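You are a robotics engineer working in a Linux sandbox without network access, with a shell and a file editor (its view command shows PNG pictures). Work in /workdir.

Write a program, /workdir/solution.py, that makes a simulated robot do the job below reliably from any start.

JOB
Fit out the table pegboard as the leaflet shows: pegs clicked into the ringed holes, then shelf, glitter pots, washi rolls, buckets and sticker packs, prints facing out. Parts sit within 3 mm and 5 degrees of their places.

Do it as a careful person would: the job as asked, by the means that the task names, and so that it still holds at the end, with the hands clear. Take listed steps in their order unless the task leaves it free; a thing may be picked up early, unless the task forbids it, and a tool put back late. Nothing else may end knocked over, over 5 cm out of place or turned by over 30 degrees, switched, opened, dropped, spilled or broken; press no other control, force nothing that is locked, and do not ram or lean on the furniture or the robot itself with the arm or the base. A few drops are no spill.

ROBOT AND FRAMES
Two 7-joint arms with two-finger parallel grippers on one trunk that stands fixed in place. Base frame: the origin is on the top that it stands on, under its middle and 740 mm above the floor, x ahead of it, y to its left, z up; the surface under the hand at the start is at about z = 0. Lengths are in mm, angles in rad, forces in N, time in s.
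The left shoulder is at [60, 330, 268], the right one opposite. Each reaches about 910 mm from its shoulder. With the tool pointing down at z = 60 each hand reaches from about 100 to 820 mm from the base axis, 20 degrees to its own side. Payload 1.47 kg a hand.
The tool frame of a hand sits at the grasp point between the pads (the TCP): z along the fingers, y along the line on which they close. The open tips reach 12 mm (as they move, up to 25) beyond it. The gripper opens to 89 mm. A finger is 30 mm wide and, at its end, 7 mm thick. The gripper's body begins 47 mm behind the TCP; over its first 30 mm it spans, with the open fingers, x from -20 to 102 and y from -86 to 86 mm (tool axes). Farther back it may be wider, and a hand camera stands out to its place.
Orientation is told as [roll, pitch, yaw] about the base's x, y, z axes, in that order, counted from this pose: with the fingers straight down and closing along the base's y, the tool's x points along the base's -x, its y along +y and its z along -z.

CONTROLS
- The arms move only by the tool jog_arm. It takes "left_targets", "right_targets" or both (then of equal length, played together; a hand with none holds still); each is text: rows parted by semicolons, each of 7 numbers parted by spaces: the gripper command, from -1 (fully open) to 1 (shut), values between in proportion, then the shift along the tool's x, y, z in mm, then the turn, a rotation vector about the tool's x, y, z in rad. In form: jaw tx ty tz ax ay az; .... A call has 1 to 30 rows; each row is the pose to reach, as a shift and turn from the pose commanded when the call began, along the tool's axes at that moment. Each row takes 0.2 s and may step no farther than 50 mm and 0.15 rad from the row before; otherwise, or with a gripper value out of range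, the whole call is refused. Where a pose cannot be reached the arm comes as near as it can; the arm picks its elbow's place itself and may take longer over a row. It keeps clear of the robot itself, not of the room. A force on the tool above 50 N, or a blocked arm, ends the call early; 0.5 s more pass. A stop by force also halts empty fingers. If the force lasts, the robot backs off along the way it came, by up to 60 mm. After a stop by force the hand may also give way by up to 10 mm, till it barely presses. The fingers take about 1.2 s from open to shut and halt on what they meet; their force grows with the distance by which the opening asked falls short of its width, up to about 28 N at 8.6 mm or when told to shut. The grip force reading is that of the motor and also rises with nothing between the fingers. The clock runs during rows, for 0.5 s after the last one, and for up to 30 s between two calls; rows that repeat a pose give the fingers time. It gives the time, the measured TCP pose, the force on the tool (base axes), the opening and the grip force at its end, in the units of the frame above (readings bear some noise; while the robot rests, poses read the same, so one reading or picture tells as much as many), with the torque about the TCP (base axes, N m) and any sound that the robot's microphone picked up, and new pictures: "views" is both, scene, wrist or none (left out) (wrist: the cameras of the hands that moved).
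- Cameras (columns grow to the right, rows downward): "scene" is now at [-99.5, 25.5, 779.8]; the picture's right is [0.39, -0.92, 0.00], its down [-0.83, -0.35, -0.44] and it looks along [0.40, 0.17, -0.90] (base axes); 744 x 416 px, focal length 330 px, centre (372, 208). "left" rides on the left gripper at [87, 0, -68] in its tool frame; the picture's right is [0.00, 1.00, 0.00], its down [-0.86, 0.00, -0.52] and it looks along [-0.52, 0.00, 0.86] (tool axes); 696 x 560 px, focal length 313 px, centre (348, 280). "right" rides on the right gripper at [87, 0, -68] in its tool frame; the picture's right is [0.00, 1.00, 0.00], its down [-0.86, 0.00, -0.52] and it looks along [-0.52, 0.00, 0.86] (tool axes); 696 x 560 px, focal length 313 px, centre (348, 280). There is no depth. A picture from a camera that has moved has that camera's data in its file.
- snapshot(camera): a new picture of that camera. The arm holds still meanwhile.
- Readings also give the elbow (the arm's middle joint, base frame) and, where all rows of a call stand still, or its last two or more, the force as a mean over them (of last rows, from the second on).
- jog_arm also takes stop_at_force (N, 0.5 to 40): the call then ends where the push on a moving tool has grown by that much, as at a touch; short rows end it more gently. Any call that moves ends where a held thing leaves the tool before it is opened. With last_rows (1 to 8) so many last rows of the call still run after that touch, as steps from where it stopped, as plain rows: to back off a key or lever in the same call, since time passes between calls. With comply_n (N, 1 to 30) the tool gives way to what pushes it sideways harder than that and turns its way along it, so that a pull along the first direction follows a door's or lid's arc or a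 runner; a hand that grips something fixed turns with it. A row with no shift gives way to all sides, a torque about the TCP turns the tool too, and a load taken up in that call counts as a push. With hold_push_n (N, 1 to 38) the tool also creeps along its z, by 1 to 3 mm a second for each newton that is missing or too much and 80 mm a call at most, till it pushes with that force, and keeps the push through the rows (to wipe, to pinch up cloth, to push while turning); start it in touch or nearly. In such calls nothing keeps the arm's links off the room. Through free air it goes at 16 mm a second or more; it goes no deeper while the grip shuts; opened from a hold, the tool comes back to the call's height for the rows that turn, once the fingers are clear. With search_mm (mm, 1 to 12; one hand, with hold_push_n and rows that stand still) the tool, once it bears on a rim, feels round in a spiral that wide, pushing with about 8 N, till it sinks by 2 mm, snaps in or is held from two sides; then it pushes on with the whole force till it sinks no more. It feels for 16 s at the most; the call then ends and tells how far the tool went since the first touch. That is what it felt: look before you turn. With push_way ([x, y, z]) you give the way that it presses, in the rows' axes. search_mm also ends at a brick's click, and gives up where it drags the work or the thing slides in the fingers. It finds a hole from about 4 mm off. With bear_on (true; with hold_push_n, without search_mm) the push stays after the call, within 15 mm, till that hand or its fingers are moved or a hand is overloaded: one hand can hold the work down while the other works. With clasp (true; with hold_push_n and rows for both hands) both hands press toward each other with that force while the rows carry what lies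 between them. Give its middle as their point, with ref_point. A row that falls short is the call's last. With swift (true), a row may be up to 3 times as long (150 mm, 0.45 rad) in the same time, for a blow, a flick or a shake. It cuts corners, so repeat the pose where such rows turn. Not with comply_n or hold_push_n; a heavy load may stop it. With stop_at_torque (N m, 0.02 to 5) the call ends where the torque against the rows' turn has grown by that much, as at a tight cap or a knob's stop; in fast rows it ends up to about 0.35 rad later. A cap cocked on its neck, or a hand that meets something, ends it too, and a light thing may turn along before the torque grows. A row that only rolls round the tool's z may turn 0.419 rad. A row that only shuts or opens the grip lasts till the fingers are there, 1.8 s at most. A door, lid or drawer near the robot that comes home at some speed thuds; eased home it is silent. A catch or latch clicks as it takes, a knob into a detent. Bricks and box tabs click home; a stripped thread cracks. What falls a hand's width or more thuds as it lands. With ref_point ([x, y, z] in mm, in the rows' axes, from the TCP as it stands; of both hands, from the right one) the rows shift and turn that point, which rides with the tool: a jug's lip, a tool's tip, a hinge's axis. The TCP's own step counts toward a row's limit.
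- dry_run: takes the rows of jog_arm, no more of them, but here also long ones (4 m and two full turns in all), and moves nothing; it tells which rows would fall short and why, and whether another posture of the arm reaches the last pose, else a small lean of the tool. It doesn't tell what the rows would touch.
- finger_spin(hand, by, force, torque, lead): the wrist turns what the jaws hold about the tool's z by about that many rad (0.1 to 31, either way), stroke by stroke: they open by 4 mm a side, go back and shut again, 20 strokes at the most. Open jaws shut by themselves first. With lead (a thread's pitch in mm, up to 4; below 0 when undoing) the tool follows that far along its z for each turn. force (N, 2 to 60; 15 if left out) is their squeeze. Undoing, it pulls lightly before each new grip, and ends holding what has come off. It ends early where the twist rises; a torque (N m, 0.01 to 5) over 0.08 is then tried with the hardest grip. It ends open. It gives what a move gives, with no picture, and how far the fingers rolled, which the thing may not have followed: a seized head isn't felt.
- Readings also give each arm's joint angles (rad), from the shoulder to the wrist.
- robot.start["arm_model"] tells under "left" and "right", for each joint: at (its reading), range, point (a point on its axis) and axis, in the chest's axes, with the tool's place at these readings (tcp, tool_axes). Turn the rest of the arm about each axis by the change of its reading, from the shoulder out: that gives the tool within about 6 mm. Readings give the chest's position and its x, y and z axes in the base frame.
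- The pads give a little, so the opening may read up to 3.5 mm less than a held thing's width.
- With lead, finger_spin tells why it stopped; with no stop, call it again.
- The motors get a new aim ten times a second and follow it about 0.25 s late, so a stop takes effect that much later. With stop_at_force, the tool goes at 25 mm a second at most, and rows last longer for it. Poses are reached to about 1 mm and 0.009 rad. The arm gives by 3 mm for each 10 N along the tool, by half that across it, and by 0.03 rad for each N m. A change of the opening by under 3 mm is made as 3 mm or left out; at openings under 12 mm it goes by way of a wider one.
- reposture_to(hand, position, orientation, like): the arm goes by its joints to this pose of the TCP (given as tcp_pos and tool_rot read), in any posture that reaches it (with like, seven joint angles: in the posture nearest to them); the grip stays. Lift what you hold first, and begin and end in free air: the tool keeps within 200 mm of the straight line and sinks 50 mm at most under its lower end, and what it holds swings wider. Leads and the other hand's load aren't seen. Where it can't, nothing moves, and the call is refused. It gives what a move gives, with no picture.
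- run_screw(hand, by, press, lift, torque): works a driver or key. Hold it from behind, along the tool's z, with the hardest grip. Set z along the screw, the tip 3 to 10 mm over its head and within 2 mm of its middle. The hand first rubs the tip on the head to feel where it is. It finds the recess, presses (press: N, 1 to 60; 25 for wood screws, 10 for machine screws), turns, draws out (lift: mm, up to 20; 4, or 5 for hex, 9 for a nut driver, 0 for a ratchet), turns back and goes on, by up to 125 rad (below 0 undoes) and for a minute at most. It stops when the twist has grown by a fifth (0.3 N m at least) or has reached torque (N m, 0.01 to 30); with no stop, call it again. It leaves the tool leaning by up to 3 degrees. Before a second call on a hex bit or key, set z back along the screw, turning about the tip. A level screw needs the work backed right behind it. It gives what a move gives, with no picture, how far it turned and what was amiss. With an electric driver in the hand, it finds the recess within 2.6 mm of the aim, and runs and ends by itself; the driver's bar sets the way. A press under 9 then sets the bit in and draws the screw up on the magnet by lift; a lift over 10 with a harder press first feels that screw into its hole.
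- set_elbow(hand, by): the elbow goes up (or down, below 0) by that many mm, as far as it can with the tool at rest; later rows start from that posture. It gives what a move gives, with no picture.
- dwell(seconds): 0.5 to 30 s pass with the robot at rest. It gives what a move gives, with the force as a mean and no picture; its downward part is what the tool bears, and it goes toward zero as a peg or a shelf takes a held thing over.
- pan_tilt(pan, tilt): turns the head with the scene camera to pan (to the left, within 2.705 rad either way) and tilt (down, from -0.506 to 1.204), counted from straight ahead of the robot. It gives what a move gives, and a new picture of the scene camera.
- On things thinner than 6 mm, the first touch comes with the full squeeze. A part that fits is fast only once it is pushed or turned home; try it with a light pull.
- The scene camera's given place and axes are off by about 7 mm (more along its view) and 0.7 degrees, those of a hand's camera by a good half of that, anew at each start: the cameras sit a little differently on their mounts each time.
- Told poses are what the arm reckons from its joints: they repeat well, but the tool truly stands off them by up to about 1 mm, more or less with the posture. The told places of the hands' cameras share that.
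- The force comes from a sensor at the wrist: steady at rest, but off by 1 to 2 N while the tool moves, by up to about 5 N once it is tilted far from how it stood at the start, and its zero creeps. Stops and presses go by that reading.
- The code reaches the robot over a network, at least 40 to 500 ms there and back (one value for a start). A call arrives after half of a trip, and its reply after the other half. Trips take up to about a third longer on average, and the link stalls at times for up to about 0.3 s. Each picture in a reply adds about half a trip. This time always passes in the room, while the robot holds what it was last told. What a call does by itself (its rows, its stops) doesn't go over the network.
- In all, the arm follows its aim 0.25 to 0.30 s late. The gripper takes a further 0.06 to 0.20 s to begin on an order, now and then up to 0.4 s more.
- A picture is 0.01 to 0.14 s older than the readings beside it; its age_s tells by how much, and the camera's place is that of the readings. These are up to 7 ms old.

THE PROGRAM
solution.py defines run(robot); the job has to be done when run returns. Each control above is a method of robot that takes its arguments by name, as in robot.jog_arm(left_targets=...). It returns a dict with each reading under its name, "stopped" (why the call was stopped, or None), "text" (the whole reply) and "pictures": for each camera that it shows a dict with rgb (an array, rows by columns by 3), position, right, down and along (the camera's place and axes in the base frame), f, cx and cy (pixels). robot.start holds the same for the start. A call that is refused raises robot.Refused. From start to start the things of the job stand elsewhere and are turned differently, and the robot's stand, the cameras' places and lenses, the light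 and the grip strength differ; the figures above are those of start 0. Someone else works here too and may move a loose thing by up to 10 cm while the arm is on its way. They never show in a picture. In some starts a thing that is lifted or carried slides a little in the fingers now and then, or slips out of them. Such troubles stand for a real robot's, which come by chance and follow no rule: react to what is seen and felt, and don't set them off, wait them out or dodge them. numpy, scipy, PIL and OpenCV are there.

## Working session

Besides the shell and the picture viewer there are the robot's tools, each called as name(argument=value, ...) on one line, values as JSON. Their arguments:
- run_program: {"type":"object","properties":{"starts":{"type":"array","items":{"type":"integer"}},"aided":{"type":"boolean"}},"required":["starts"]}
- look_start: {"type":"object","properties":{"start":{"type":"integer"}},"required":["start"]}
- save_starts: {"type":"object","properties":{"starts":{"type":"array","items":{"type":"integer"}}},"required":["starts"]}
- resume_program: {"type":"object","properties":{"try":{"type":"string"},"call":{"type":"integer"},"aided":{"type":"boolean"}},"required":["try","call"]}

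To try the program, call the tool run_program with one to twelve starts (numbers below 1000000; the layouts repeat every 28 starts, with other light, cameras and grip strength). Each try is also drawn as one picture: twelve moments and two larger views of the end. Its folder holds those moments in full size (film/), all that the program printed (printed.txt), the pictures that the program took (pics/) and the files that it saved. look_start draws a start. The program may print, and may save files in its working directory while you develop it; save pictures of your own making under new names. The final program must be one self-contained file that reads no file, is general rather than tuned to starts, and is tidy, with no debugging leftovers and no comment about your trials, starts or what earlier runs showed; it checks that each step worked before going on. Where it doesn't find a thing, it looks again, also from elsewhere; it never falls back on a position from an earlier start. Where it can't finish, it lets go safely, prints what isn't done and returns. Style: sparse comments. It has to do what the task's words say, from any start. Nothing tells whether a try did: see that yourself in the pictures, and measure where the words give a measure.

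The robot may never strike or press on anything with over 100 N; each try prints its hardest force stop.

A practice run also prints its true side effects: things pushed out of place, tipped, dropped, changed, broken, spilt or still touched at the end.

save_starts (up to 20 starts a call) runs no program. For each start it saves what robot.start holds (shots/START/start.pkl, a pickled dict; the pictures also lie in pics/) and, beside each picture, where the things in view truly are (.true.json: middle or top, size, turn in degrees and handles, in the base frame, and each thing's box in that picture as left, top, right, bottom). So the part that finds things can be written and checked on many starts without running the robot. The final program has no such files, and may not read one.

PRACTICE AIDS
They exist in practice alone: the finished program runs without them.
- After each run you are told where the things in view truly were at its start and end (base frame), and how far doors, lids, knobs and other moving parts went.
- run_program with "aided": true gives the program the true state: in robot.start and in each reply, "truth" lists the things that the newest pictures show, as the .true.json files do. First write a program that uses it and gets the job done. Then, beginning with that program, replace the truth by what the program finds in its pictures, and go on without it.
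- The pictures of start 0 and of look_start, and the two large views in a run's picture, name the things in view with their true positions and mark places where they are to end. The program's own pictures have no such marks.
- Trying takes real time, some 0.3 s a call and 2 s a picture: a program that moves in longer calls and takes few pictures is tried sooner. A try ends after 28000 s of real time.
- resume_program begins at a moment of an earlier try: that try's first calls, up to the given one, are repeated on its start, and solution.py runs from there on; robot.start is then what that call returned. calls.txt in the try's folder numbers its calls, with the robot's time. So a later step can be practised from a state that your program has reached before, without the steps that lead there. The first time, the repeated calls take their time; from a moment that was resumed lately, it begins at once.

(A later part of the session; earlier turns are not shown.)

```bash
cd /workdir && cat parts/60_eyes.py parts/70_stock.py
```

```text
# ---------------------------------------------------------------- looking

SIGHT_TILT = turn(-X * 12 * DEG)
BOARD_SPREAD = np.array([8, 8, 4, 0.002, 0.002, 0.05])


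def towards(azimuth, elevation):
    return heading(azimuth * DEG) * np.cos(elevation * DEG) + Z * np.sin(elevation * DEG)


class Eyes:
    """Takes pictures, and knows the board and how the hands' cameras truly sit."""

    def __init__(self, rig):
        self.rig = rig
        self.mount = dict.fromkeys(("scene", *HANDS), np.eye(4))
        self.white = dict.fromkeys(("scene", *HANDS))
        self.told = {}
        for hand in HANDS:
            picture = rig.now["pictures"][hand]
            self.told[hand] = inv(rig.tool(hand)) @ frame(picture["position"], picture["along"], np.array(picture["right"], float))
        self.board, self.sightings = None, []

    def view(self, camera, picture=None):
        if picture is None:
            self.rig.come_to_rest()
            picture = self.rig.call("snapshot", camera=camera)["pictures"][camera]
        body = np.vstack([self.rig.body(hand, balls=hand_balls(self.rig.opening(hand))) for hand in HANDS])
        return View(picture, camera, self.mount[camera], self.white[camera], body)

    def aim(self, hand, target, eyes, costs=0.0, rolls=range(0, 360, 45), opening=None):
        """The easiest move that shows the target to the hand's camera from one of the given places."""
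        paths, prices = [], []
        for eye, cost in zip(eyes, np.zeros(len(eyes)) + costs):
            upright = frame(eye, target - eye, np.cross(target - eye, Z + 0.01 * X))
            for roll in rolls:
                paths.append([upright @ turn(Z * roll * DEG) @ SIGHT_TILT @ inv(self.told[hand])])
                prices.append(cost)
        return self.rig.choose(hand, paths, hand_balls(opening or self.rig.opening(hand)), 25, costs=np.array(prices))

    def look(self, move, opening=0):
        if move is None:
            raise Trouble("no place to look from")
        self.rig.travel(move.hand, move.first, move.path[0])
        if self.rig.opening(move.hand) < opening - 10:
            self.rig.jog(move.hand, opening=opening)
        return self.view(move.hand)

    def look_from(self, target, elevations, distance=340.0, azimuths=range(0, 360, 30), hands=None, unlike=()):
        """A picture of a spot by the hand that is nearer to it: unhindered, from a side unlike some views', best from the first elevation."""
        rig, options = self.rig, list(itertools.product(azimuths, elevations))
        ways = np.array([towards(*option) for option in options])
        spots = target + np.vstack([10 * Z, 10 * Z + 25 * ring_of(4)])
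        hidden = cast(spots[:, None], ways, rig.room(("floors", "unknown")) + TRUNK + list(COLUMN.values()))
        costs = abs(elevations[0] - np.array(options)[:, 1]) / 20 + 6 * ((hidden > 0) & (hidden < distance)).mean(0)
        for view in unlike:
            costs += 25 * np.maximum(ways @ unit(view.pose[:3, 3] - target) - 0.75, 0)
        for hand in hands or sorted(HANDS, key=lambda h: norm(SHOULDER[h] - target) - 120 * rig.parked(OTHER[h])):
            try:
                rig.make_way(hand)
                return self.look(self.aim(hand, target, target + ways * distance, costs, opening=FULL_OPEN), FULL_OPEN)
            except Trouble:
                continue
        return None

    def look_beside(self, hand):
        """A second picture from a short way to the side, for depth."""
        rig, tool = self.rig, self.rig.tool(hand)
        sides = sorted((1, -1), key=lambda s: s * tool[0, 1])
        for side, (aside, up) in itertools.product(sides, ((80, 0), (80, 35), (55, 0), (55, 50))):
            T = shift(up * Z) @ tool @ shift(side * aside * Y)
            if rig.hand_room(line([tool, T])[2:], rig.tool_balls(hand)).min() > 10 and rig.can_follow(hand, [T]):
                rig.jog(hand, [T])
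                view = self.view(hand)
                rig.jog(hand, [tool])
                return view
        return None

    def look_across(self, hand, points, hiders):
        """A picture, by the other hand, of points that lie at this hand's fingers."""
        rig, target = self.rig, points.mean(0)
        ways = np.array([towards(a, e) for a in range(116, 245, 16) for e in (12, 26, 40, 54, 68)])
        rays = columns((points[:, None] + ways[:, None, None] * np.r_[8:60:7, 60:230:20][:, None]).reshape(-1, 3), 0)
        rays = rays.reshape(len(ways), len(points), -1, 4)
        body = rig.body(hand, balls=hand_balls(rig.opening(hand)))
        hidden = np.array([np.minimum(ball_gap(some, body) - 3, clearance(some, hiders)) < 0 for some in rays]).mean(1)
        costs = 5 * hidden + 5 * np.maximum(0.65 - abs(ways @ rig.tool(hand)[:3, 1]), 0)
        options = [(way, cost, d) for way, cost in zip(ways, costs) if cost < costs.min() + 3 for d in (230, 320, 430)]
        try:
            return self.look(self.aim(OTHER[hand], target, [target + way * d for way, _, d in options], [c + d / 120 for _, c, d in options]))
        except Trouble:
            return None

    def put_board(self, pose):
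        self.board = pose
        self.rig.over_table = apply(pose, OVER_TABLE)
        self.rig.solids["board"], self.rig.solids["feet"] = BOARD.at(pose)[:1], BOARD.at(pose)[1:]
        self.rig.solids["surroundings"] = [(pose @ T, half, False) for T, half, _ in (BACK_WALL, LEAFLET, CLOTHES)]

    def find_board(self):
        seeds = spread_over(np.arange(440, 700, 8), np.arange(-400, 600, 8), [LOWEST_ROW], np.array([-8, 0, 8]) * DEG)
        picture = self.rig.now["pictures"]["scene"]
        for pan in (0.0, 0.4, -0.4, None):
            likely, pose = locate(BOARD_AFAR, "yellow", seeds, [self.view("scene", picture)], BOARD_SPREAD)[0]
            if likely > 0.4:
                pose[2, 3] = LOWEST_ROW
                return self.put_board(pose)
            if pan is None:
                raise Trouble("the pegboard was not found")
            picture = self.rig.call("pan_tilt", pan=pan, tilt=1.0)["pictures"]["scene"]

    def sight(self, view, guess=None, hiders=()):
        """Where a hand's view shows the board. Each good sighting betters the board's pose and the cameras' mounts."""
        guess = self.board if guess is None else guess
        holes = apply(guess, HOLES)
        seen = view.sees(holes) & (unit(holes - view.pose[:3, 3]) @ guess[:3, 0] > 0.25) & ~view.covered(holes, hiders)
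        if seen.sum() < 5:
            return None
        pose = fit(BOARD, guess, [view], (3, 3, 3, 0.01, 0.01, 0.01), guess, (3, 2, 1.2, 0.8, 0.8), hiders)
        if likeness(BOARD, None, pose[None], [view], True, hiders)[0] < 0.45:
            return None
        in_camera = inv(view.pose) @ pose
        focus = np.average(HOLES[seen], 0, norm(holes[seen] - view.pose[:3, 3], axis=1) ** -4)
        self.sightings.append((view.camera, view.told, in_camera, focus))
        self.calibrate()
        view.pose = view.told @ self.mount[view.camera]
        return view.pose @ in_camera

    def anchor(self, view, hiders):
        """Sets a view right by the board that it shows; returns what takes true poses to those that its arm tells."""
        board = self.sight(view, hiders=hiders)
        error = np.eye(4) if board is None else board @ inv(self.board)
        view.pose = inv(error) @ view.pose
        return error

    def calibrate(self):
        start = shift((*self.board[:2, 3], LOWEST_ROW))
        sigma = np.r_[200, 200, 0.3, 0.0005, 0.0005, 0.1, np.tile([2.5, 2.5, 3.5, 0.005, 0.005, 0.005], 2)]

        def unpack(x):
            board, left, right = map(nudge, (x * sigma).reshape(3, 6))
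            return start @ board, {"left": left, "right": right}

        def misses(x):
            board, mount = unpack(x)
            errors = np.array([inv(board) @ told @ mount[hand] @ in_camera for hand, told, in_camera, _ in self.sightings])
            shifts = [apply(error, focus) - focus for error, (*_, focus) in zip(errors, self.sightings)]
            return np.r_[np.ravel(shifts) / 0.6, rotvec_of(errors).ravel() / 0.002, x]

        board, mount = unpack(least_squares(misses, np.zeros(18), loss="soft_l1", f_scale=2, x_scale="jac", ftol=1e-4).x)
        self.put_board(board)
        self.mount.update(mount)

    def study_board(self, hand):
        """Looks at the board from unlike poses, and takes white from its stripes."""
        target = apply(self.board, hole(3, 1.4))
        target[1] += np.clip(SHOULDER[hand][1] - target[1], -90, 90)
        shades, views = [], []
        for azimuth, elevation, rolls in ((215, 25, (-70, -90)), (180, 40, (0, 180)), (145, 25, (70, 90)), (180, 25, (0, 45, -45)), (180, 55, (0, 180))):
            options = list(itertools.product((0, 15, -15, 30, -30, 50, -50), (0, 15, 30), (260, 330, 420)))
            eyes = [target + towards(azimuth + a, elevation + e) * d for a, e, d in options]
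            costs = [abs(a) / 15 + e / 20 + (d - 260) / 100 for a, e, d in options]
            try:
                view = self.look(self.aim(hand, target, eyes, costs, rolls))
            except Trouble:
                continue
            seeds = self.board @ spread_over(np.arange(-28, 29, 4), np.arange(-168, 169, 4), (-5, 0, 5), [0])
            pose = self.sight(view, locate(BOARD, None, seeds, [view], (4, 4, 4, 0.01, 0.01, 0.02))[0][1])
            if pose is not None:
                views.append(view.sketch())
                spots = apply(pose, BOARD.patches["white"][:, :3])
                shades.append(sample(view.rgb, view.pixels(apply(inv(view.pose), spots[view.sees(spots)]))))
            if len(shades) == 3:
                break
        if not shades:
            raise Trouble(f"the {hand} camera does not see the pegboard")
        self.white[hand] = np.median(np.vstack(shades), 0)
        return views



# ---------------------------------------------------------------- what lies where

class Thing:
    """Something on the table. A part has a place: its pose on the board, or on the shelf for a pot."""

    def __init__(self, name, kind, colour=None, place=None, needs=()):
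        self.name, self.kind, self.colour, self.place, self.needs = name, kind, colour, place, needs
        self.pose = self.last_seen = self.socket = None
        self.fallen = self.hung = self.done = False
        self.misses = self.mends = self.searches = self.slides = self.troubles = 0
        self.doubted = []
        self.trouble = "what it rests on is not in place"


def leaflet():
    """The parts, step by step."""
    def on(column, row, out, up, pose):
        return shift(hole(column, row) + (-out, 0, up)) @ pose

    across = turn(-Z * np.pi / 2)
    pegs = {ring: Thing(f"peg {n + 1}", PEG, "wood", on(*ring, PEG_OUT - 42.5, 0, OUT_OF_BOARD)) for n, ring in enumerate(RINGED)}
    shelf = Thing("shelf", SHELF, "wood", on(1, 2, 32, 9.5, across), [pegs[0, 2], pegs[2, 2]])
    pots = [Thing(f"{colour} pot", POT, colour, shift((x, 0, 24.5)), [shelf]) for colour, x in (("gold", -60), ("pink", 0), ("blue", 60))]
    rolls = [Thing(f"{colour} roll", ROLL, colour, on(n, 0, 32.5, -8.8, OUT_OF_BOARD), [pegs[n, 0]])
             for n, colour in enumerate(("black", "pink", "teal"))]
    buckets = [Thing(f"{colour} bucket", BUCKET, colour, on(n, 1, 44.3, -39, across), [pegs[n, 1]]) for colour, n in (("teal", 4), ("red", 6))]
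    packs = [Thing(f"{name} pack", PACK, colour, on(n, 3, 29.7, -35.5, across), [pegs[n, 3]])
             for name, colour, n in (("star", "black", 4), ("dot", "white", 6))]
    return [*pegs.values(), shelf, *pots, *rolls, *buckets, *packs]


PEG_OUT, BLOCK_SURE, IN_SIGHT = 66.6, 0.5, 0.45
RESTING = np.array([4, 4, 0.3, 0.006, 0.006, 0.1])
LEANING = np.array([4, 4, 2.5, 0.04, 0.04, 0.1])
FALLEN = np.array([4, 4, 3, 0.08, 0.08, 0.1])


class Stock:
    """Finds the things on the table and keeps the model of the room up to date."""

    def __init__(self, rig, eyes):
        self.rig, self.eyes = rig, eyes
        self.trays = self.peg_tray, self.rack_tray = Thing("peg tray", PEG_TRAY, "wood"), Thing("rack tray", RACK_TRAY, "wood")
        self.parts, self.first_views = leaflet(), []
        self.shelf = self.of(SHELF)[0]
        for peg, socket in zip(self.of(PEG), SOCKETS):
            peg.socket = socket

    def of(self, kind):
        return [part for part in self.parts if part.kind is kind]

    def in_block(self):
        return [part for part in self.parts if part.socket is not None]

    def hemmed_in(self, part):
        """Whether a part has fallen among the pegs that stand in the block."""
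        return part.fallen and part.pose is not None and any(peg.pose is not None and gap(peg.pose, part.pose)[0] < 70 for peg in self.in_block())

    def goal(self, part):
        return (self.shelf.pose if part.kind is POT else self.eyes.board) @ part.place

    def note(self, thing, pose):
        """Records where a thing is; None for one that is in the hand or lost."""
        thing.pose = pose
        thing.last_seen = thing.last_seen if pose is None else pose[:3, 3]
        self.rig.solids[thing.name] = [] if pose is None else thing.kind.at(pose)
        self.rig.solids["floors"] = [TABLE] + [box(t.pose, (*TRAY_INSIDE * 2, TRAY_FLOOR * 2)) for t in self.trays if t.pose is not None]
        if thing is self.peg_tray:
            for peg in self.in_block():
                self.note(peg, None if pose is None else pose @ peg.socket)

    def doubt(self, part):
        """What was taken for a fallen part may be something else, and a socket may be empty."""
        if part.fallen or part.socket is not None and part.troubles > 2:
            part.doubted.append(part.pose[:3, 3])
            part.socket = None
            self.note(part, None)

    def floor(self, points):
        height = np.zeros(len(points))
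        for tray in self.trays:
            if tray.pose is not None:
                height[(abs(apply(inv(tray.pose), points)[:, :2]) < TRAY_INSIDE).all(1)] = TRAY_FLOOR
        if self.peg_tray.pose is not None:
            height[(abs(apply(inv(self.peg_tray.pose @ BLOCK), points)[:, :2]) < 60).all(1)] = BLOCK_TOP
        return height

    def hiders(self, *things):
        """What may stand between a camera and the things; only one that has fallen gets behind a tray's parts or the board."""
        low = () if any(thing.fallen for thing in things) else ("board", "feet", *(tray.name for tray in self.trays))
        return self.rig.room(("floors", "surroundings", "unknown", *low, *(thing.name for thing in things)))

    def spots(self, spacing, around=None, radius=None):
        """A grid over the top in front of the board, off the robot and the fixed things."""
        points = np.array(list(itertools.product(np.arange(-630, 0, spacing), np.arange(-640, 570, spacing), [-LOWEST_ROW])))
        points = apply(self.eyes.board, points)
        keep = points[:, 0] > -60
        if around is not None:
            keep &= norm(points[:, :2] - around[:2], axis=1) < radius
        fixed = TRUNK[:1] + list(COLUMN.values()) + self.rig.solids["surroundings"]
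        return points[keep & (clearance(columns(points + 20 * Z, 0)[:, None], fixed) > 0)]

    def seeds(self, thing, around=None, radius=None):
        """The poses in which a thing may stand."""
        kind, special = thing.kind, []
        if kind is PACK and self.rack_tray.pose is not None:
            leans = [turn(Z * yaw) @ turn(-X * 7 * DEG) @ shift(47.5 * Z) for yaw in (0, np.pi)]
            special = [self.rack_tray.pose @ RACK @ shift((x, y, 0)) @ T for x in range(-80, 81, 4) for y in (-3, 0, 3) for T in leans]
        if kind is PEG and self.peg_tray.pose is not None:
            special = [self.peg_tray.pose @ socket for socket in SOCKETS if not any(socket is peg.socket for peg in self.in_block())]
        rests, points = np.reshape(kind.rests, (-1, 4, 4)), self.spots(kind.spacing, around, radius)
        if thing not in self.trays and len(points):
            points[:, 2] = self.floor(points)
            points = points[clearance(columns(points + 14 * Z, 0)[:, None], self.hiders(thing)) > 0]
        poses = np.tile(rests, (len(points), 1, 1))
        poses[:, :3, 3] += np.repeat(points, len(rests), 0)
        return np.vstack([poses, np.reshape(special, (-1, 4, 4))])

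    @staticmethod
    def spread(thing):
        return FALLEN if thing.fallen else LEANING if thing.kind in (SHELF, PACK) else RESTING

    def matches(self, thing, seeds, views, count):
        """(likeness, how much of it is in sight, pose) for the best fits of a thing near the seeds."""
        kind, hiders, spread = thing.kind, self.hiders(thing), self.spread(thing)
        for likely, pose in locate(kind, thing.colour, seeds, views, spread, hiders, count) if len(seeds) and views else []:
            if kind is BUCKET:
                likely, pose = relocate(kind, thing.colour, swivelled(kind, pose, views, hiders, 90), views, spread / 2, solids=hiders)
            if self.has_room(thing, pose):
                yield likely, sum(view.outline_match(kind, pose[None], hiders)[1, 0] for view in views), pose

    def find(self, thing, views, around=None, radius=None, surer=0.0):
        """Looks for a standing thing in the views; notes it and says so where it is found."""
        for likely, seen, pose in self.matches(thing, self.seeds(thing, around, radius), views, 3):
            if likely > thing.kind.sure + surer and seen > IN_SIGHT:
                self.note(thing, pose)
                return True
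        return False

    def has_room(self, thing, pose):
        solids = self.rig.room(("floors", "surroundings", "unknown", thing.name, *(tray.name for tray in self.trays)))
        return thing in self.trays or (clearance(placed(pose, thing.kind.load * (1, 1, 1, 0.4))[:, None], solids) < 0).mean() < 0.25

    def missing(self):
        things = [*self.trays, self.shelf, *self.of(ROLL), *self.of(BUCKET), *self.of(POT), *self.of(PACK)]
        return [thing for thing in things if thing.pose is None]

    def sweep(self, things, views, looks):
        """Looks over more and more of the table till the things are found."""
        unseen = self.spots(50)
        for look in range(looks + 1):
            things = [thing for thing in things if not self.find(thing, views)]
            if not things or look == looks:
                break
            shown = sum(view.sees(unseen) / np.maximum(norm(unseen - view.pose[:3, 3], axis=1) / 400, 1) ** 4 for view in views)
            need = np.exp(-2 * shown - (norm(apply(inv(self.eyes.board), unseen)[:, :2] + (300, 0), axis=1) / 520) ** 4)
            target = unseen[(np.exp(-(norm(unseen[:, None] - unseen, axis=2) / 110) ** 2) @ need).argmax()]
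            view = self.eyes.look_from(target, (70, 55, 88))
            views += filter(None, [view])
            unseen = unseen if view else unseen[norm(unseen - target, axis=1) > 120]

    def survey(self):
        rig, eyes = self.rig, self.eyes
        eyes.find_board()
        rig.solids["unknown"] = [box(shift((400, 0, 0)), (900, 3000, 230))]
        views = []
        for hand in ("right", "left"):
            rig.make_way(hand)
            self.first_views += eyes.study_board(hand)
            for out in (190, 400):
                target = apply(eyes.board, (-out, 260 * SIDE[hand], 15 - LOWEST_ROW))
                views += filter(None, [eyes.look_from(target, (88, 75, 62), hands=[hand])])
        for view in views + self.first_views:
            view.pose = view.told @ eyes.mount[view.camera]
        self.sweep(self.missing(), views, 5)
        self.first_views += [view.sketch() for view in views]
        del rig.solids["unknown"]

    def seek(self, thing):
        """Looks for a lost thing, or for the tray of a peg that is not in its socket."""
        thing = thing if thing.socket is None else self.peg_tray
        self.note(thing, None)
        if thing.searches < 3 and thing in self.trays:
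            views = [self.eyes.look_from(thing.last_seen, elevations) for elevations in ((88, 75, 62), (55, 45, 65)) if thing.last_seen is not None]
            self.sweep([thing], list(filter(None, views)), 5)
        elif thing.searches < 3:
            thing.fallen = True
            Hunt(self, thing).run()
        if thing.pose is None:
            thing.searches += 1
            raise Impasse("it is not to be found")
        if thing.kind is PEG and self.peg_tray.pose is not None:
            thing.socket = next((s for s in SOCKETS if norm((self.peg_tray.pose @ s - thing.pose)[:3, 3]) < 6), None)
            thing.fallen = thing.socket is None

    def review(self, views, closely=False):
        """Looks afresh for the loose things that the views should show well, but do not; closely, it fits the others anew."""
        for thing in (*self.trays, *self.parts):
            if thing.pose is None or thing.hung or thing.socket is not None:
                continue
            kind, hiders, points, before = thing.kind, self.hiders(thing), apply(thing.pose, thing.kind.edges[::2, :3]), thing.pose
            shares = [(view.sees(points) & ~view.covered(points, hiders)).mean() * (norm((view.pose - before)[:3, 3]) < 380) for view in views]
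            good = [view for view, share in zip(views, shares) if share > (0.4 if closely else 0.8)]
            was = likeness(kind, thing.colour, before[None], good, True, hiders)[0] if good else 1
            if good and (closely or was < 0.4):
                likely, pose = relocate(kind, thing.colour, before, good, self.spread(thing), solids=hiders, count=400)
                if likely > max(was + 0.04, kind.sure + 0.05):
                    self.note(thing, pose)
                elif likely < 0.4 and max(shares) > 0.8 and not self.find(thing, views, before[:3, 3], 170, 0.1) and thing not in self.trays:
                    self.note(thing, None)
                    fallen, thing.fallen = thing.fallen, True
                    lead = max(Hunt(self, thing, views).leads(), default=NO_LEAD)
                    thing.fallen, pose = (True, lead.pose) if lead.merit > kind.sure + 0.12 else (fallen, before)
                    self.note(thing, pose)

    def confirm_block(self, views):
        sockets = [inv(BLOCK) @ peg.socket for peg in self.in_block()]
        whole = Shape([rectangle(120, 120, BLOCK_TOP, 14)] + [moved(T, PEG.edges[:14]) for T in sockets],
                      {"wood": np.vstack([moved(T, PEG.patches["own"][6:]) for T in sockets])},
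                      tubes=[np.c_[apply(T, PEG.tubes[3:, :3]), PEG.tubes[3:, 3:]] for T in sockets])
        likely, pose = relocate(whole, None, self.peg_tray.pose @ BLOCK, views, (2.5, 2.5, 0.4, 0.004, 0.004, 0.02),
                                solids=self.hiders(*self.in_block()))
        if likely > BLOCK_SURE:
            self.note(self.peg_tray, pose @ inv(BLOCK))
        return likely > BLOCK_SURE

    def levelled(self, part, likely, pose, views):
        """The pose of a fallen part, set flat on the floor where the views allow it."""
        kind, hiders, pose = part.kind, self.hiders(part), part.kind.squared(pose)
        rest = max((T for stand in kind.stands for T in stand @ kind.twins), key=lambda T: T[2, :3] @ pose[2, :3])
        flat = turn(np.cross(pose[:3, :3] @ rest[2, :3], Z)) @ pose
        flat[:3, 3] = *pose[:2, 3], self.floor(pose[None, :3, 3])[0] + rest[2, 3]
        if rest[2, :3] @ pose[2, :3] < np.cos(6 * DEG) or abs(flat - pose)[2, 3] > 3:
            return pose
        flat = fit(kind, flat, views, RESTING * (0.5, 0.5, 0.3, 0.2, 0.2, 0.4), reaches=(2, 1.2, 0.8, 0.8), solids=hiders)
        return flat if likeness(kind, part.colour, flat[None], views, True, hiders)[0] > likely - 0.04 else pose

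    def confirm(self, part, views):
        """Fits a loose part afresh in close views; False where it is not there."""
        if part.socket is not None:
            return self.confirm_block(views)
        likely, pose = relocate(part.kind, part.colour, part.pose, views, self.spread(part) * 0.6, solids=self.hiders(part))
        if likely > part.kind.sure - 0.1:
            self.note(part, self.levelled(part, likely, pose, views) if part.fallen else pose)
        return likely > part.kind.sure - 0.1
```

```bash
cd /workdir && cat parts/75_hunt.py parts/80_plan.py
```

```text
# ---------------------------------------------------------------- hunting for a lost part

class Lead(namedtuple("Lead", "merit pose")):
    def __gt__(self, other):
        return self.merit > other.merit


NO_LEAD = Lead(0.0, None)
MAP_X, MAP_Y = np.arange(-622.0, 160, 4), np.arange(-640.0, 556, 4)
AROUND = np.arange(-170.0, 171, 2)


class Hunt:
    """Maps where the table shows edges of the part's colour that no known thing accounts for, and tries the part there in all poses."""

    def __init__(self, stock, part, views=()):
        self.stock, self.part, self.views, self.dismissed = stock, part, [], []
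        self.random = stock.rig.random
        self.points = apply(stock.eyes.board, np.array(list(itertools.product(MAP_X, MAP_Y, [-LOWEST_ROW]))))
        self.points[:, 2] = stock.floor(self.points) + 8
        self.last_seen = apply(stock.eyes.board, -300 * X) if part.last_seen is None else part.last_seen
        self.odds = 1 / (1 + (norm((self.points - self.last_seen)[:, :2], axis=1) / 300) ** 2)
        self.marks, self.weights, self.shown, self.fresh = np.zeros((4, len(self.points)))
        for view in views:
            self.add(view)

    def blurred(self, values, width):
        return cv2.GaussianBlur(values.reshape(len(MAP_X), -1), (0, 0), width / 4).ravel()

    def add(self, view):
        rig, eye = self.stock.rig, view.pose[:3, 3]
        distance = norm(self.points - eye, axis=1)
        seen = np.flatnonzero(view.sees(self.points) & (distance < 600))
        free = cast(eye, unit(self.points[seen] - eye), rig.room(["floors"]) + TRUNK + list(COLUMN.values()), 4) - distance[seen]
        self.shown[seen] += (300 / distance[seen]) ** 4 * (free > -25)
        seen = seen[free > 12]
        energy = sum((slope ** 2).sum(2) for slope in view.slopes) / view.level ** 2
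        edges = (energy / (energy + 0.06 ** 2)) ** 2 * cv2.dilate(view.tint(self.part.colour), np.ones((5, 5)))
        marks = sample(cv2.GaussianBlur(edges, (0, 0), 1.6), view.pixels(apply(inv(view.pose), self.points[seen])))
        self.marks[seen] += marks * (300 / distance[seen]) ** 2
        self.weights[seen] += (300 / distance[seen]) ** 2
        self.fresh[seen] = 1
        self.views = self.views[-3:] + [view]

    def settler(self, spot):
        """What lets poses near a spot down onto whatever is there."""
        stock, kind, top = self.stock, self.part.kind, spot[2] + 70
        above = [part.name for part in stock.parts if part.hung and part.kind not in (SHELF, POT)]
        origins = np.dstack([*np.meshgrid(spot[0] + AROUND, spot[1] + AROUND, indexing="ij"), np.full((len(AROUND),) * 2, top)])
        balls = kind.load[::len(kind.load) // 60 + 1]
        radii = np.minimum(balls[:, 3] / 1.2, kind.solids[0][1].min())
        heights = top - cast(origins, -Z, stock.rig.room(("board", "surroundings", *above)))
        heights = cv2.dilate(heights, cv2.getStructuringElement(cv2.MORPH_ELLIPSE, (int(radii.min() / 3) * 2 + 1,) * 2))

        def settle(poses):
            centres = apply(poses, balls[:, :3])
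            i, j = (np.searchsorted(AROUND[:-1] + 1, centres[..., axis] - spot[axis]) for axis in (0, 1))
            poses[:, 2, 3] += (heights[i, j] + radii - centres[..., 2]).max(1)
            return poses

        return settle

    def seeds(self, spot, views, count=16000):
        """The likeliest of all the ways in which the part may lie near a spot."""
        kind, colour, random = self.part.kind, self.part.colour, self.random
        settle, views = self.settler(spot), [view.softened() for view in views]
        poses = np.array(kind.falls)[random.integers(len(kind.falls), size=count)]
        tilts = random.normal(0, 1, (count, 3)) * (1, 1, 0) * random.choice([0, 0, 0.15, 0.4], (count, 1))
        poses[:, :3, :3] = Rotation.from_rotvec(tilts).as_matrix() @ about(2, random.uniform(0, 2 * np.pi, count)) @ poses[:, :3, :3]
        poses[:, :3, 3] = spot + random.normal(0, 10 + 0.35 * norm(kind.load[:, :3], axis=1).max(), (count, 3))
        poses = poses[np.argsort(-likeness(kind, colour, settle(poses), views, False))[:count // 4]]
        for keep, scale in ((250, 1.6), (150, 1.1), (100, 0.7)):
            poses = settle(jitter(poses[np.argsort(-likeness(kind, colour, poses, views))[:keep]], FALLEN * scale, 7, random))
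        return poses

    def staleness(self, pose):
        """Rims and ledges look much like a peg, but they were there from the start."""
        views = [view for view in self.stock.first_views if view.sees(pose[None, :3, 3])[0] and norm((view.pose - pose)[:3, 3]) < 560]
        return max(np.sqrt(outline_score(PEG, pose[None], views, self.stock.hiders(self.part))[0]) - 0.27, 0) if views else 0.05

    def search(self, spot, views):
        """The best lead near a spot. Known things of the part's colour count for little, save the block, on which a peg may lie."""
        stock, part, hiders = self.stock, self.part, self.stock.hiders(self.part)
        alike = [solid for thing in (*stock.trays, *stock.parts) if thing.colour == part.colour
                 for solid in stock.rig.solids.get(thing.name, ())[:4 if part.kind is PEG and thing is stock.peg_tray else None]]
        views = sorted((view for view in views if view.sees(spot[None])[0]), key=lambda v: norm(v.pose[:3, 3] - spot) + 300 * v.covered(spot, hiders))
        if not views:
            return NO_LEAD
        views, standing = views[:3], stock.seeds(part, spot, 50)
        standing = standing[norm(standing[:, :2, 3] - spot[:2], axis=1) < 110]
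        discounted = [view.apart_from(part.colour, alike) for view in views]
        matches = list(stock.matches(part, self.seeds(spot, discounted), discounted, 3 if part.kind is PEG else 2))
        if part.kind is PEG:
            matches = [(likely - self.staleness(pose), seen, pose) for likely, seen, pose in matches]
        return max((Lead(likely * min(seen / 0.8, 1) ** 0.3 - 0.03 * sum(norm(pose[:3, 3] - p) < 15 for p in part.doubted), pose)
                    for likely, seen, pose in (*matches, *stock.matches(part, standing, views, 1))), default=NO_LEAD)

    def leads(self, count=3):
        """Tries the most marked spots of those that were shown since the last time."""
        strength = self.blurred(self.marks / (self.weights + 0.25), 14) * np.sqrt(self.odds) * (self.blurred(self.fresh, 10) > 0.2)
        self.fresh[:], spots = 0, []
        while len(spots) < count:
            for spot in self.dismissed + spots:
                strength[norm(self.points - spot, axis=1) < 55] = 0
            if strength.max() < 0.02:
                break
            spots.append(self.points[strength.argmax()])
        return [self.search(spot, self.views) for spot in spots]

    def look(self, target, elevations, distance, unlike=()):
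        view = self.stock.eyes.look_from(target, elevations, distance, unlike=unlike)
        if view:
            self.add(view)
        return [view] if view else []

    def verify(self, spot):
        """Looks closely from two sides; notes the part if it is there."""
        stock, part = self.stock, self.part
        views = self.look(spot, (70, 85, 55, 40, 25), 230)
        views += self.look(spot, (50, 65, 35, 22), 230, views)
        stock.review(views, True)
        lead = self.search(spot, views)
        if lead.merit > part.kind.sure - 0.04:
            likely = likeness(part.kind, part.colour, lead.pose[None], views, True, stock.hiders(part))[0]
            stock.note(part, stock.levelled(part, likely, lead.pose, views))
        self.dismissed.append(spot)
        return part.pose is not None

    def run(self):
        stock, part, leads, closer_looks = self.stock, self.part, [], 0
        if part.kind is POT and stock.shelf.hung and norm(self.last_seen - stock.shelf.pose[:3, 3]) < 130:
            middle = apply(stock.shelf.pose, 25 * Z)
            self.look(middle, (50, 35), 260, self.look(middle, (50, 35), 260))
            leads += [self.search(apply(stock.shelf.pose, (x, 0, 25)), self.views) for x in (-60, 0, 60)]
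        below = self.points[(norm(self.points - self.last_seen, axis=1) + 1e3 * (self.points[:, 0] > stock.eyes.board[0, 3] - 80)).argmin()]
        views = self.look(below, (80, 88, 68, 55), 330)
        views += self.look(below, (50, 40, 62), 330, views)
        stock.review(views)
        leads.append(self.search(below, views))
        if part.kind is PEG and stock.peg_tray.pose is not None:
            leads.append(self.search(apply(stock.peg_tray.pose @ BLOCK, 30 * Z), views))
        for look in range(9):
            leads += self.leads()
            while closer_looks < 3 + look // 2:
                lead = max((lead for lead in leads if lead.merit and all(norm(lead.pose[:3, 3] - spot) > 25 for spot in self.dismissed)), default=NO_LEAD)
                if lead.merit < part.kind.sure - 0.025 * look:
                    break
                closer_looks += 1
                if self.verify(lead.pose[:3, 3]):
                    return
            target = self.points[self.blurred(self.odds * np.exp(-3 * self.shown), 70).argmax()]
            self.look(target, (65, 80, 50, 35, 20), 330)
            self.shown += norm(self.points - target, axis=1) < 110



# ---------------------------------------------------------------- choosing hands and grasps

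Plan = namedtuple("Plan", "cost hand grasp move")
Meeting = namedtuple("Meeting", "cost give take grasp")
APPROACH, WITHDRAW, MARGIN, BRUSH, LEEWAY = 75.0, 70.0, 0.8, -2.0, 3.0
PASSED_ON = (PEG, SHELF, PACK)
MEETING_POSES = np.array([shift((x, y, 240)) @ spin @ T for x in (300, 370) for y in both(0, 90) for spin in spins(12)
                          for T in (np.eye(4), OVER, ON_SIDE, inv(ON_SIDE), turn(X * np.pi / 2), turn(-X * np.pi / 2))])
TIPTOES = np.array([tiptoe(spin @ turn(Y * tilt * DEG) @ DOWN @ roll) for spin in spins(16) for tilt in (15, 32, 46, 58) for roll in spins(4)])


def back(T, distance):
    return T @ shift(-distance * Z)


class Planner:
    """Finds how a part gets from where it is to its place: in one hand, by passing it on, or by setting it down."""

    def __init__(self, rig, stock):
        self.rig, self.stock = rig, stock
        self.failed = []

    def parked(self, hand):
        return self.rig.barred(hand, self.rig.joints(hand) if self.rig.parked(hand) else PARK[hand], hand_balls(FULL_OPEN))

    def costs(self, hand, paths):
        """Paths like those that failed come last."""
        costs = np.zeros(len(paths))
        for failed_hand, T in self.failed:
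            alike = (norm(paths[:, :, :3, 3] - T[:3, 3], axis=2) < 15) & ((paths[:, :, :3, :3] * T[:3, :3]).sum((2, 3)) > 2.85)
            costs += 2.0 * alike.any(1) * (failed_hand == hand)
        return costs

    def pick_paths(self, part, grasp, pose=None):
        """Paths that go to a part and lift it, or draw it out from under the board and what hangs on it."""
        kind, pose = part.kind, part.kind.squared(part.pose if pose is None else pose)
        away = kind.lift * (pose[:3, 2] if pose[2, 2] > 0.95 else Z)
        overhead = self.rig.solids["board"] + [solid for other in self.stock.parts if other.hung for solid in self.rig.solids[other.name]]
        roofed = cast(apply(pose, kind.edges[:, :3]), Z, overhead, 4).min() < kind.lift
        return np.array([[back(T, APPROACH), T, back(T, APPROACH) if roofed else shift(away) @ T] for T in pose @ kind.twins @ grasp.pose])

    def place_paths(self, part, grasp):
        board = self.stock.eyes.board[:3, :3]
        tools = self.stock.goal(part) @ part.kind.lean @ part.kind.twins @ grasp.pose
        return np.array([[shift(board @ offset) @ T for offset in part.kind.entry] + [T, back(T, WITHDRAW)] for T in tools])

    def mend_paths(self, part, grasp):
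        """Paths that take hold of a part on the board and raise it, or that press on a peg's end."""
        places = self.place_paths(part, grasp)
        if part.kind is PEG:
            return places[:, :2]
        tools = part.pose @ part.kind.lean @ part.kind.twins @ grasp.pose
        raised = shift(part.kind.entry[-1][2] * Z)
        return np.array([[back(T, APPROACH), T, raised @ T, *place[-3:]] for T, place in zip(tools, places)])

    def move(self, hand, part, grasp, paths, near=None, margin=MARGIN):
        return self.rig.choose(hand, paths, hand_balls(grasp.gape), margin, [part.name], near, self.costs(hand, paths), self.parked(OTHER[hand]))

    def ranked(self, part, paths_of, ways, margin=MARGIN):
        """Of some (cost, hand, grasp), those whose paths may do, the likeliest first."""
        rated = []
        for cost, hand, grasp in ways:
            paths = paths_of(part, grasp)
            guess = self.rig.rate(hand, paths, hand_balls(grasp.gape), margin, [part.name], costs=self.costs(hand, paths))[1].min()
            rated.append((cost + guess, hand, grasp))
        return sorted((way for way in rated if np.isfinite(way[0])), key=lambda way: way[0])

    def plans(self, part, paths_of, ways, count, margin=MARGIN):
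        """So many of them that do, each with its move."""
        plans = (Plan(cost, hand, grasp, self.move(hand, part, grasp, paths_of(part, grasp), None, margin))
                 for cost, hand, grasp in self.ranked(part, paths_of, ways, margin))
        return itertools.islice((plan for plan in plans if plan.move), count)

    @staticmethod
    def ways(grasps):
        return [(grasp.cost, hand, grasp) for hand in HANDS for grasp in grasps]

    def placers(self, part):
        return self.ranked(part, self.place_paths, self.ways(part.kind.grasps))

    def placing(self, hand, part, grasp, near=None):
        return self.move(hand, part, grasp, self.place_paths(part, grasp), near) if grasp.cost < MAKESHIFT else None

    def mending(self, part):
        plans = self.plans(part, self.mend_paths, self.ways(PRESSES if part.kind is PEG else part.kind.grasps), 4)
        return min(plans, key=lambda plan: plan.move.cost + plan.grasp.cost, default=None)

    def direct(self, part, pose, placers):
        best = None
        for guess, hand, grasp, pick in self.plans(part, partial(self.pick_paths, pose=pose), placers, 12):
            if best and guess > best.cost - 0.3:
                break
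            place = self.placing(hand, part, grasp, pick.last)
            if place and (best is None or pick.cost + place.cost + grasp.cost < best.cost):
                best = Plan(pick.cost + place.cost + grasp.cost, hand, grasp, pick)
        return best

    def meeting(self, hand, part, grasp, placers):
        """Where and how the other hand can take the part over."""
        rig, taker, pairs = self.rig, OTHER[hand], []

        def swept(T, grasp):
            return [placed(back(T, d), hand_balls(grasp.gape if d else grasp.width)) for d in (0, 0.1, 28, 60)]

        held = swept(grasp.pose, grasp)
        for cost, _, wanted in (way for way in placers if way[1] == taker):
            for T in part.kind.twins @ wanted.pose:
                taking = swept(T, wanted)
                room = min(ball_gap(np.vstack(held), taking[0]), ball_gap(held[0], np.vstack(taking)))
                if room > 4:
                    pairs.append((cost + max(14 - room, 0) / 5, wanted._replace(pose=T)))
        holding = np.vstack([hand_balls(grasp.gape), placed(inv(grasp.pose), part.kind.load)])
        for cost, wanted in sorted(pairs, key=lambda pair: pair[0])[:6]:
            tools = {hand: MEETING_POSES @ grasp.pose, taker: MEETING_POSES @ wanted.pose}
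            awkward = sum(norm(T[:, :3, 3] - 247 * T[:, :3, 2] - SHOULDER[h], axis=1) / 200 + 2 * np.maximum(T[:, 2, 2] + 0.2, 0) for h, T in tools.items())
            easy = np.argsort(awkward + 0.8 * (MEETING_POSES[:, 2, 2] < 0.9))[:60]
            gives = np.array([[T, back(T, WITHDRAW)] for T in tools[hand][easy]])
            takes = np.array([[back(T, APPROACH), T] for T in tools[taker][easy]])
            guess = (rig.rate(hand, gives, holding, 25, [part.name], costs=self.costs(hand, gives))[1]
                     + rig.rate(taker, takes, hand_balls(wanted.gape), 25, [part.name], costs=self.costs(taker, takes))[1])
            for n in np.argsort(guess)[:min(4, np.isfinite(guess).sum())]:
                give = rig.choose(hand, gives[n:n + 1], holding, 25, [part.name], other=self.parked(taker))
                take = give and rig.choose(taker, takes[n:n + 1], hand_balls(wanted.gape), 25, [part.name],
                                           other=rig.barred(hand, give.first, NO_LOAD))
                if take and self.placing(taker, part, wanted, take.last):
                    return Meeting(cost + give.cost + take.cost, give, take, wanted)
        return None

    def onward(self, part, pose, placers):
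        """A pick from which the part goes to its place without being set down."""
        plan = self.direct(part, pose, placers)
        if plan or part.kind not in PASSED_ON:
            return plan
        takers = {hand for _, hand, _ in placers}
        givers = [way for way in self.ways(part.kind.grasps + part.kind.pinches * (part.kind is PACK)) if OTHER[way[1]] in takers]
        plans = self.plans(part, partial(self.pick_paths, pose=pose), givers, 8)
        return next((plan for plan in plans if self.meeting(plan.hand, part, plan.grasp, placers)), None)

    def staging(self, hand, part, grasp, placers=None):
        """A move that sets the part down on a free spot; with placers, on one from which it can go on."""
        stock, kind = self.stock, part.kind
        rests = [shift(LEEWAY * Z) @ rest for rest in kind.stands]
        rests = [rest for rest in rests if clearance(placed(rest @ kind.twins @ grasp.pose, hand_balls(grasp.gape)), [TABLE]).max() > 0.4]
        if not rests:
            return None
        spots = stock.spots(30)
        spots = spots[(spots[:, 0] > 150) & (spots[:, 0] < stock.eyes.board[0, 3] - 130)]
        spots[:, 2] = stock.floor(spots)
        poses = np.array([shift(spot) @ rest for spot in spots for rest in rests])
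        room = clearance(placed(poses, kind.load), self.rig.room(("floors", part.name)))
        far = np.max([norm(poses[:, :2, 3] - SHOULDER[h][:2], axis=1) for h in HANDS], 0)
        order = np.argsort(far / 100 + np.maximum(55 - room, 0) / 12 + 1.5 * (poses[:, 2, 2] < 0.9) + 1e3 * (room < 14))[:(room >= 14).sum()]
        dead_ends = 0
        for _ in range(40):
            if not len(order) or dead_ends > 6:
                break
            pose = poses[order[0]]
            put = self.move(hand, part, grasp, self.pick_paths(part, grasp, pose)[:, ::-1])
            if put and (placers is None or self.onward(part, shift(-LEEWAY * Z) @ pose, placers)):
                return put
            alike = (norm(poses[order, :3, 3] - pose[:3, 3], axis=1) < 70) & ((poses[order, :3, :3] * pose[:3, :3]).sum((1, 2)) > 2.6)
            order, dead_ends = order[~alike], dead_ends + bool(put)
        return None

    def relay(self, hand, part, grasp, placers):
        """A meeting or a move to a free spot, for a part that this hand can't place."""
        ways = [partial(self.staging, hand, part, grasp, placers), partial(self.meeting, hand, part, grasp, placers)]
        return next(filter(None, (way() for way in (ways[::-1] if part.kind in PASSED_ON else ways))), None)

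    def fetching(self, part):
        """How to pick the part up; at a pinch the fingers may brush its neighbours."""
        placers = self.placers(part)
        plan = self.onward(part, part.pose, placers)
        if plan or not placers:
            return plan
        makeshifts = []
        for margin in (MARGIN, BRUSH):
            for plan in self.plans(part, self.pick_paths, self.ways(part.kind.grasps + part.kind.pinches), 4, margin):
                if self.relay(plan.hand, part, plan.grasp, placers):
                    return plan
                makeshifts.append(plan)
        return next((plan for plan in makeshifts if self.staging(plan.hand, part, plan.grasp)), None)

    def sliding(self, part):
        """For a part that no pinch gets at: a move that lays the shut fingers on its top, a little behind, and draws it into the open."""
        balls, solids = placed(part.pose, part.kind.load * (1, 1, 1, 1 / 1.2)), self.rig.room(("floors", part.name))
        slides = np.array([0 * Z, *(way * distance for way in ring_of(16) for distance in (25, 50, 85))])
        swept = np.array([[placed(shift(slide * s + 2 * Z), balls) for s in np.linspace(0, 1, 7)] for slide in slides])
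        room = clearance(swept, solids)
        above = clearance(columns(part.pose[:3, 3] + slides + 75 * Z, 0)[:, None], solids + list(COLUMN.values()))
        gain = np.where(room.min(1) > min(room[0, 0], 0) - 1, np.minimum(above, 70) + np.minimum(room[:, -1], 15) - norm(slides, axis=1) / 10, -np.inf)
        tops = balls[balls[:, 2] + balls[:, 3] > (balls[:, 2] + balls[:, 3]).max() - 4]
        tops = tops[[(tops[:, :3] @ way).argmax() for way in ring_of(6)]]
        for slide in slides[np.argsort(-gain)[:min((gain > gain[0] + 5).sum(), 8)]]:
            spots = np.unique(tops[:, :3] + tops[:, 3:] * (0.8 * Z - 0.6 * unit(slide)), axis=0)
            paths = np.array([[back(T, APPROACH), T, shift(slide) @ T, back(shift(slide) @ T, 40)] for spot in spots for T in shift(spot) @ TIPTOES])
            moves = [self.rig.choose(hand, paths, hand_balls(0), MARGIN, [part.name], None, self.costs(hand, paths), self.parked(OTHER[hand])) for hand in HANDS]
            if any(moves):
                return min(filter(None, moves), key=lambda move: move.cost)
        return None
```

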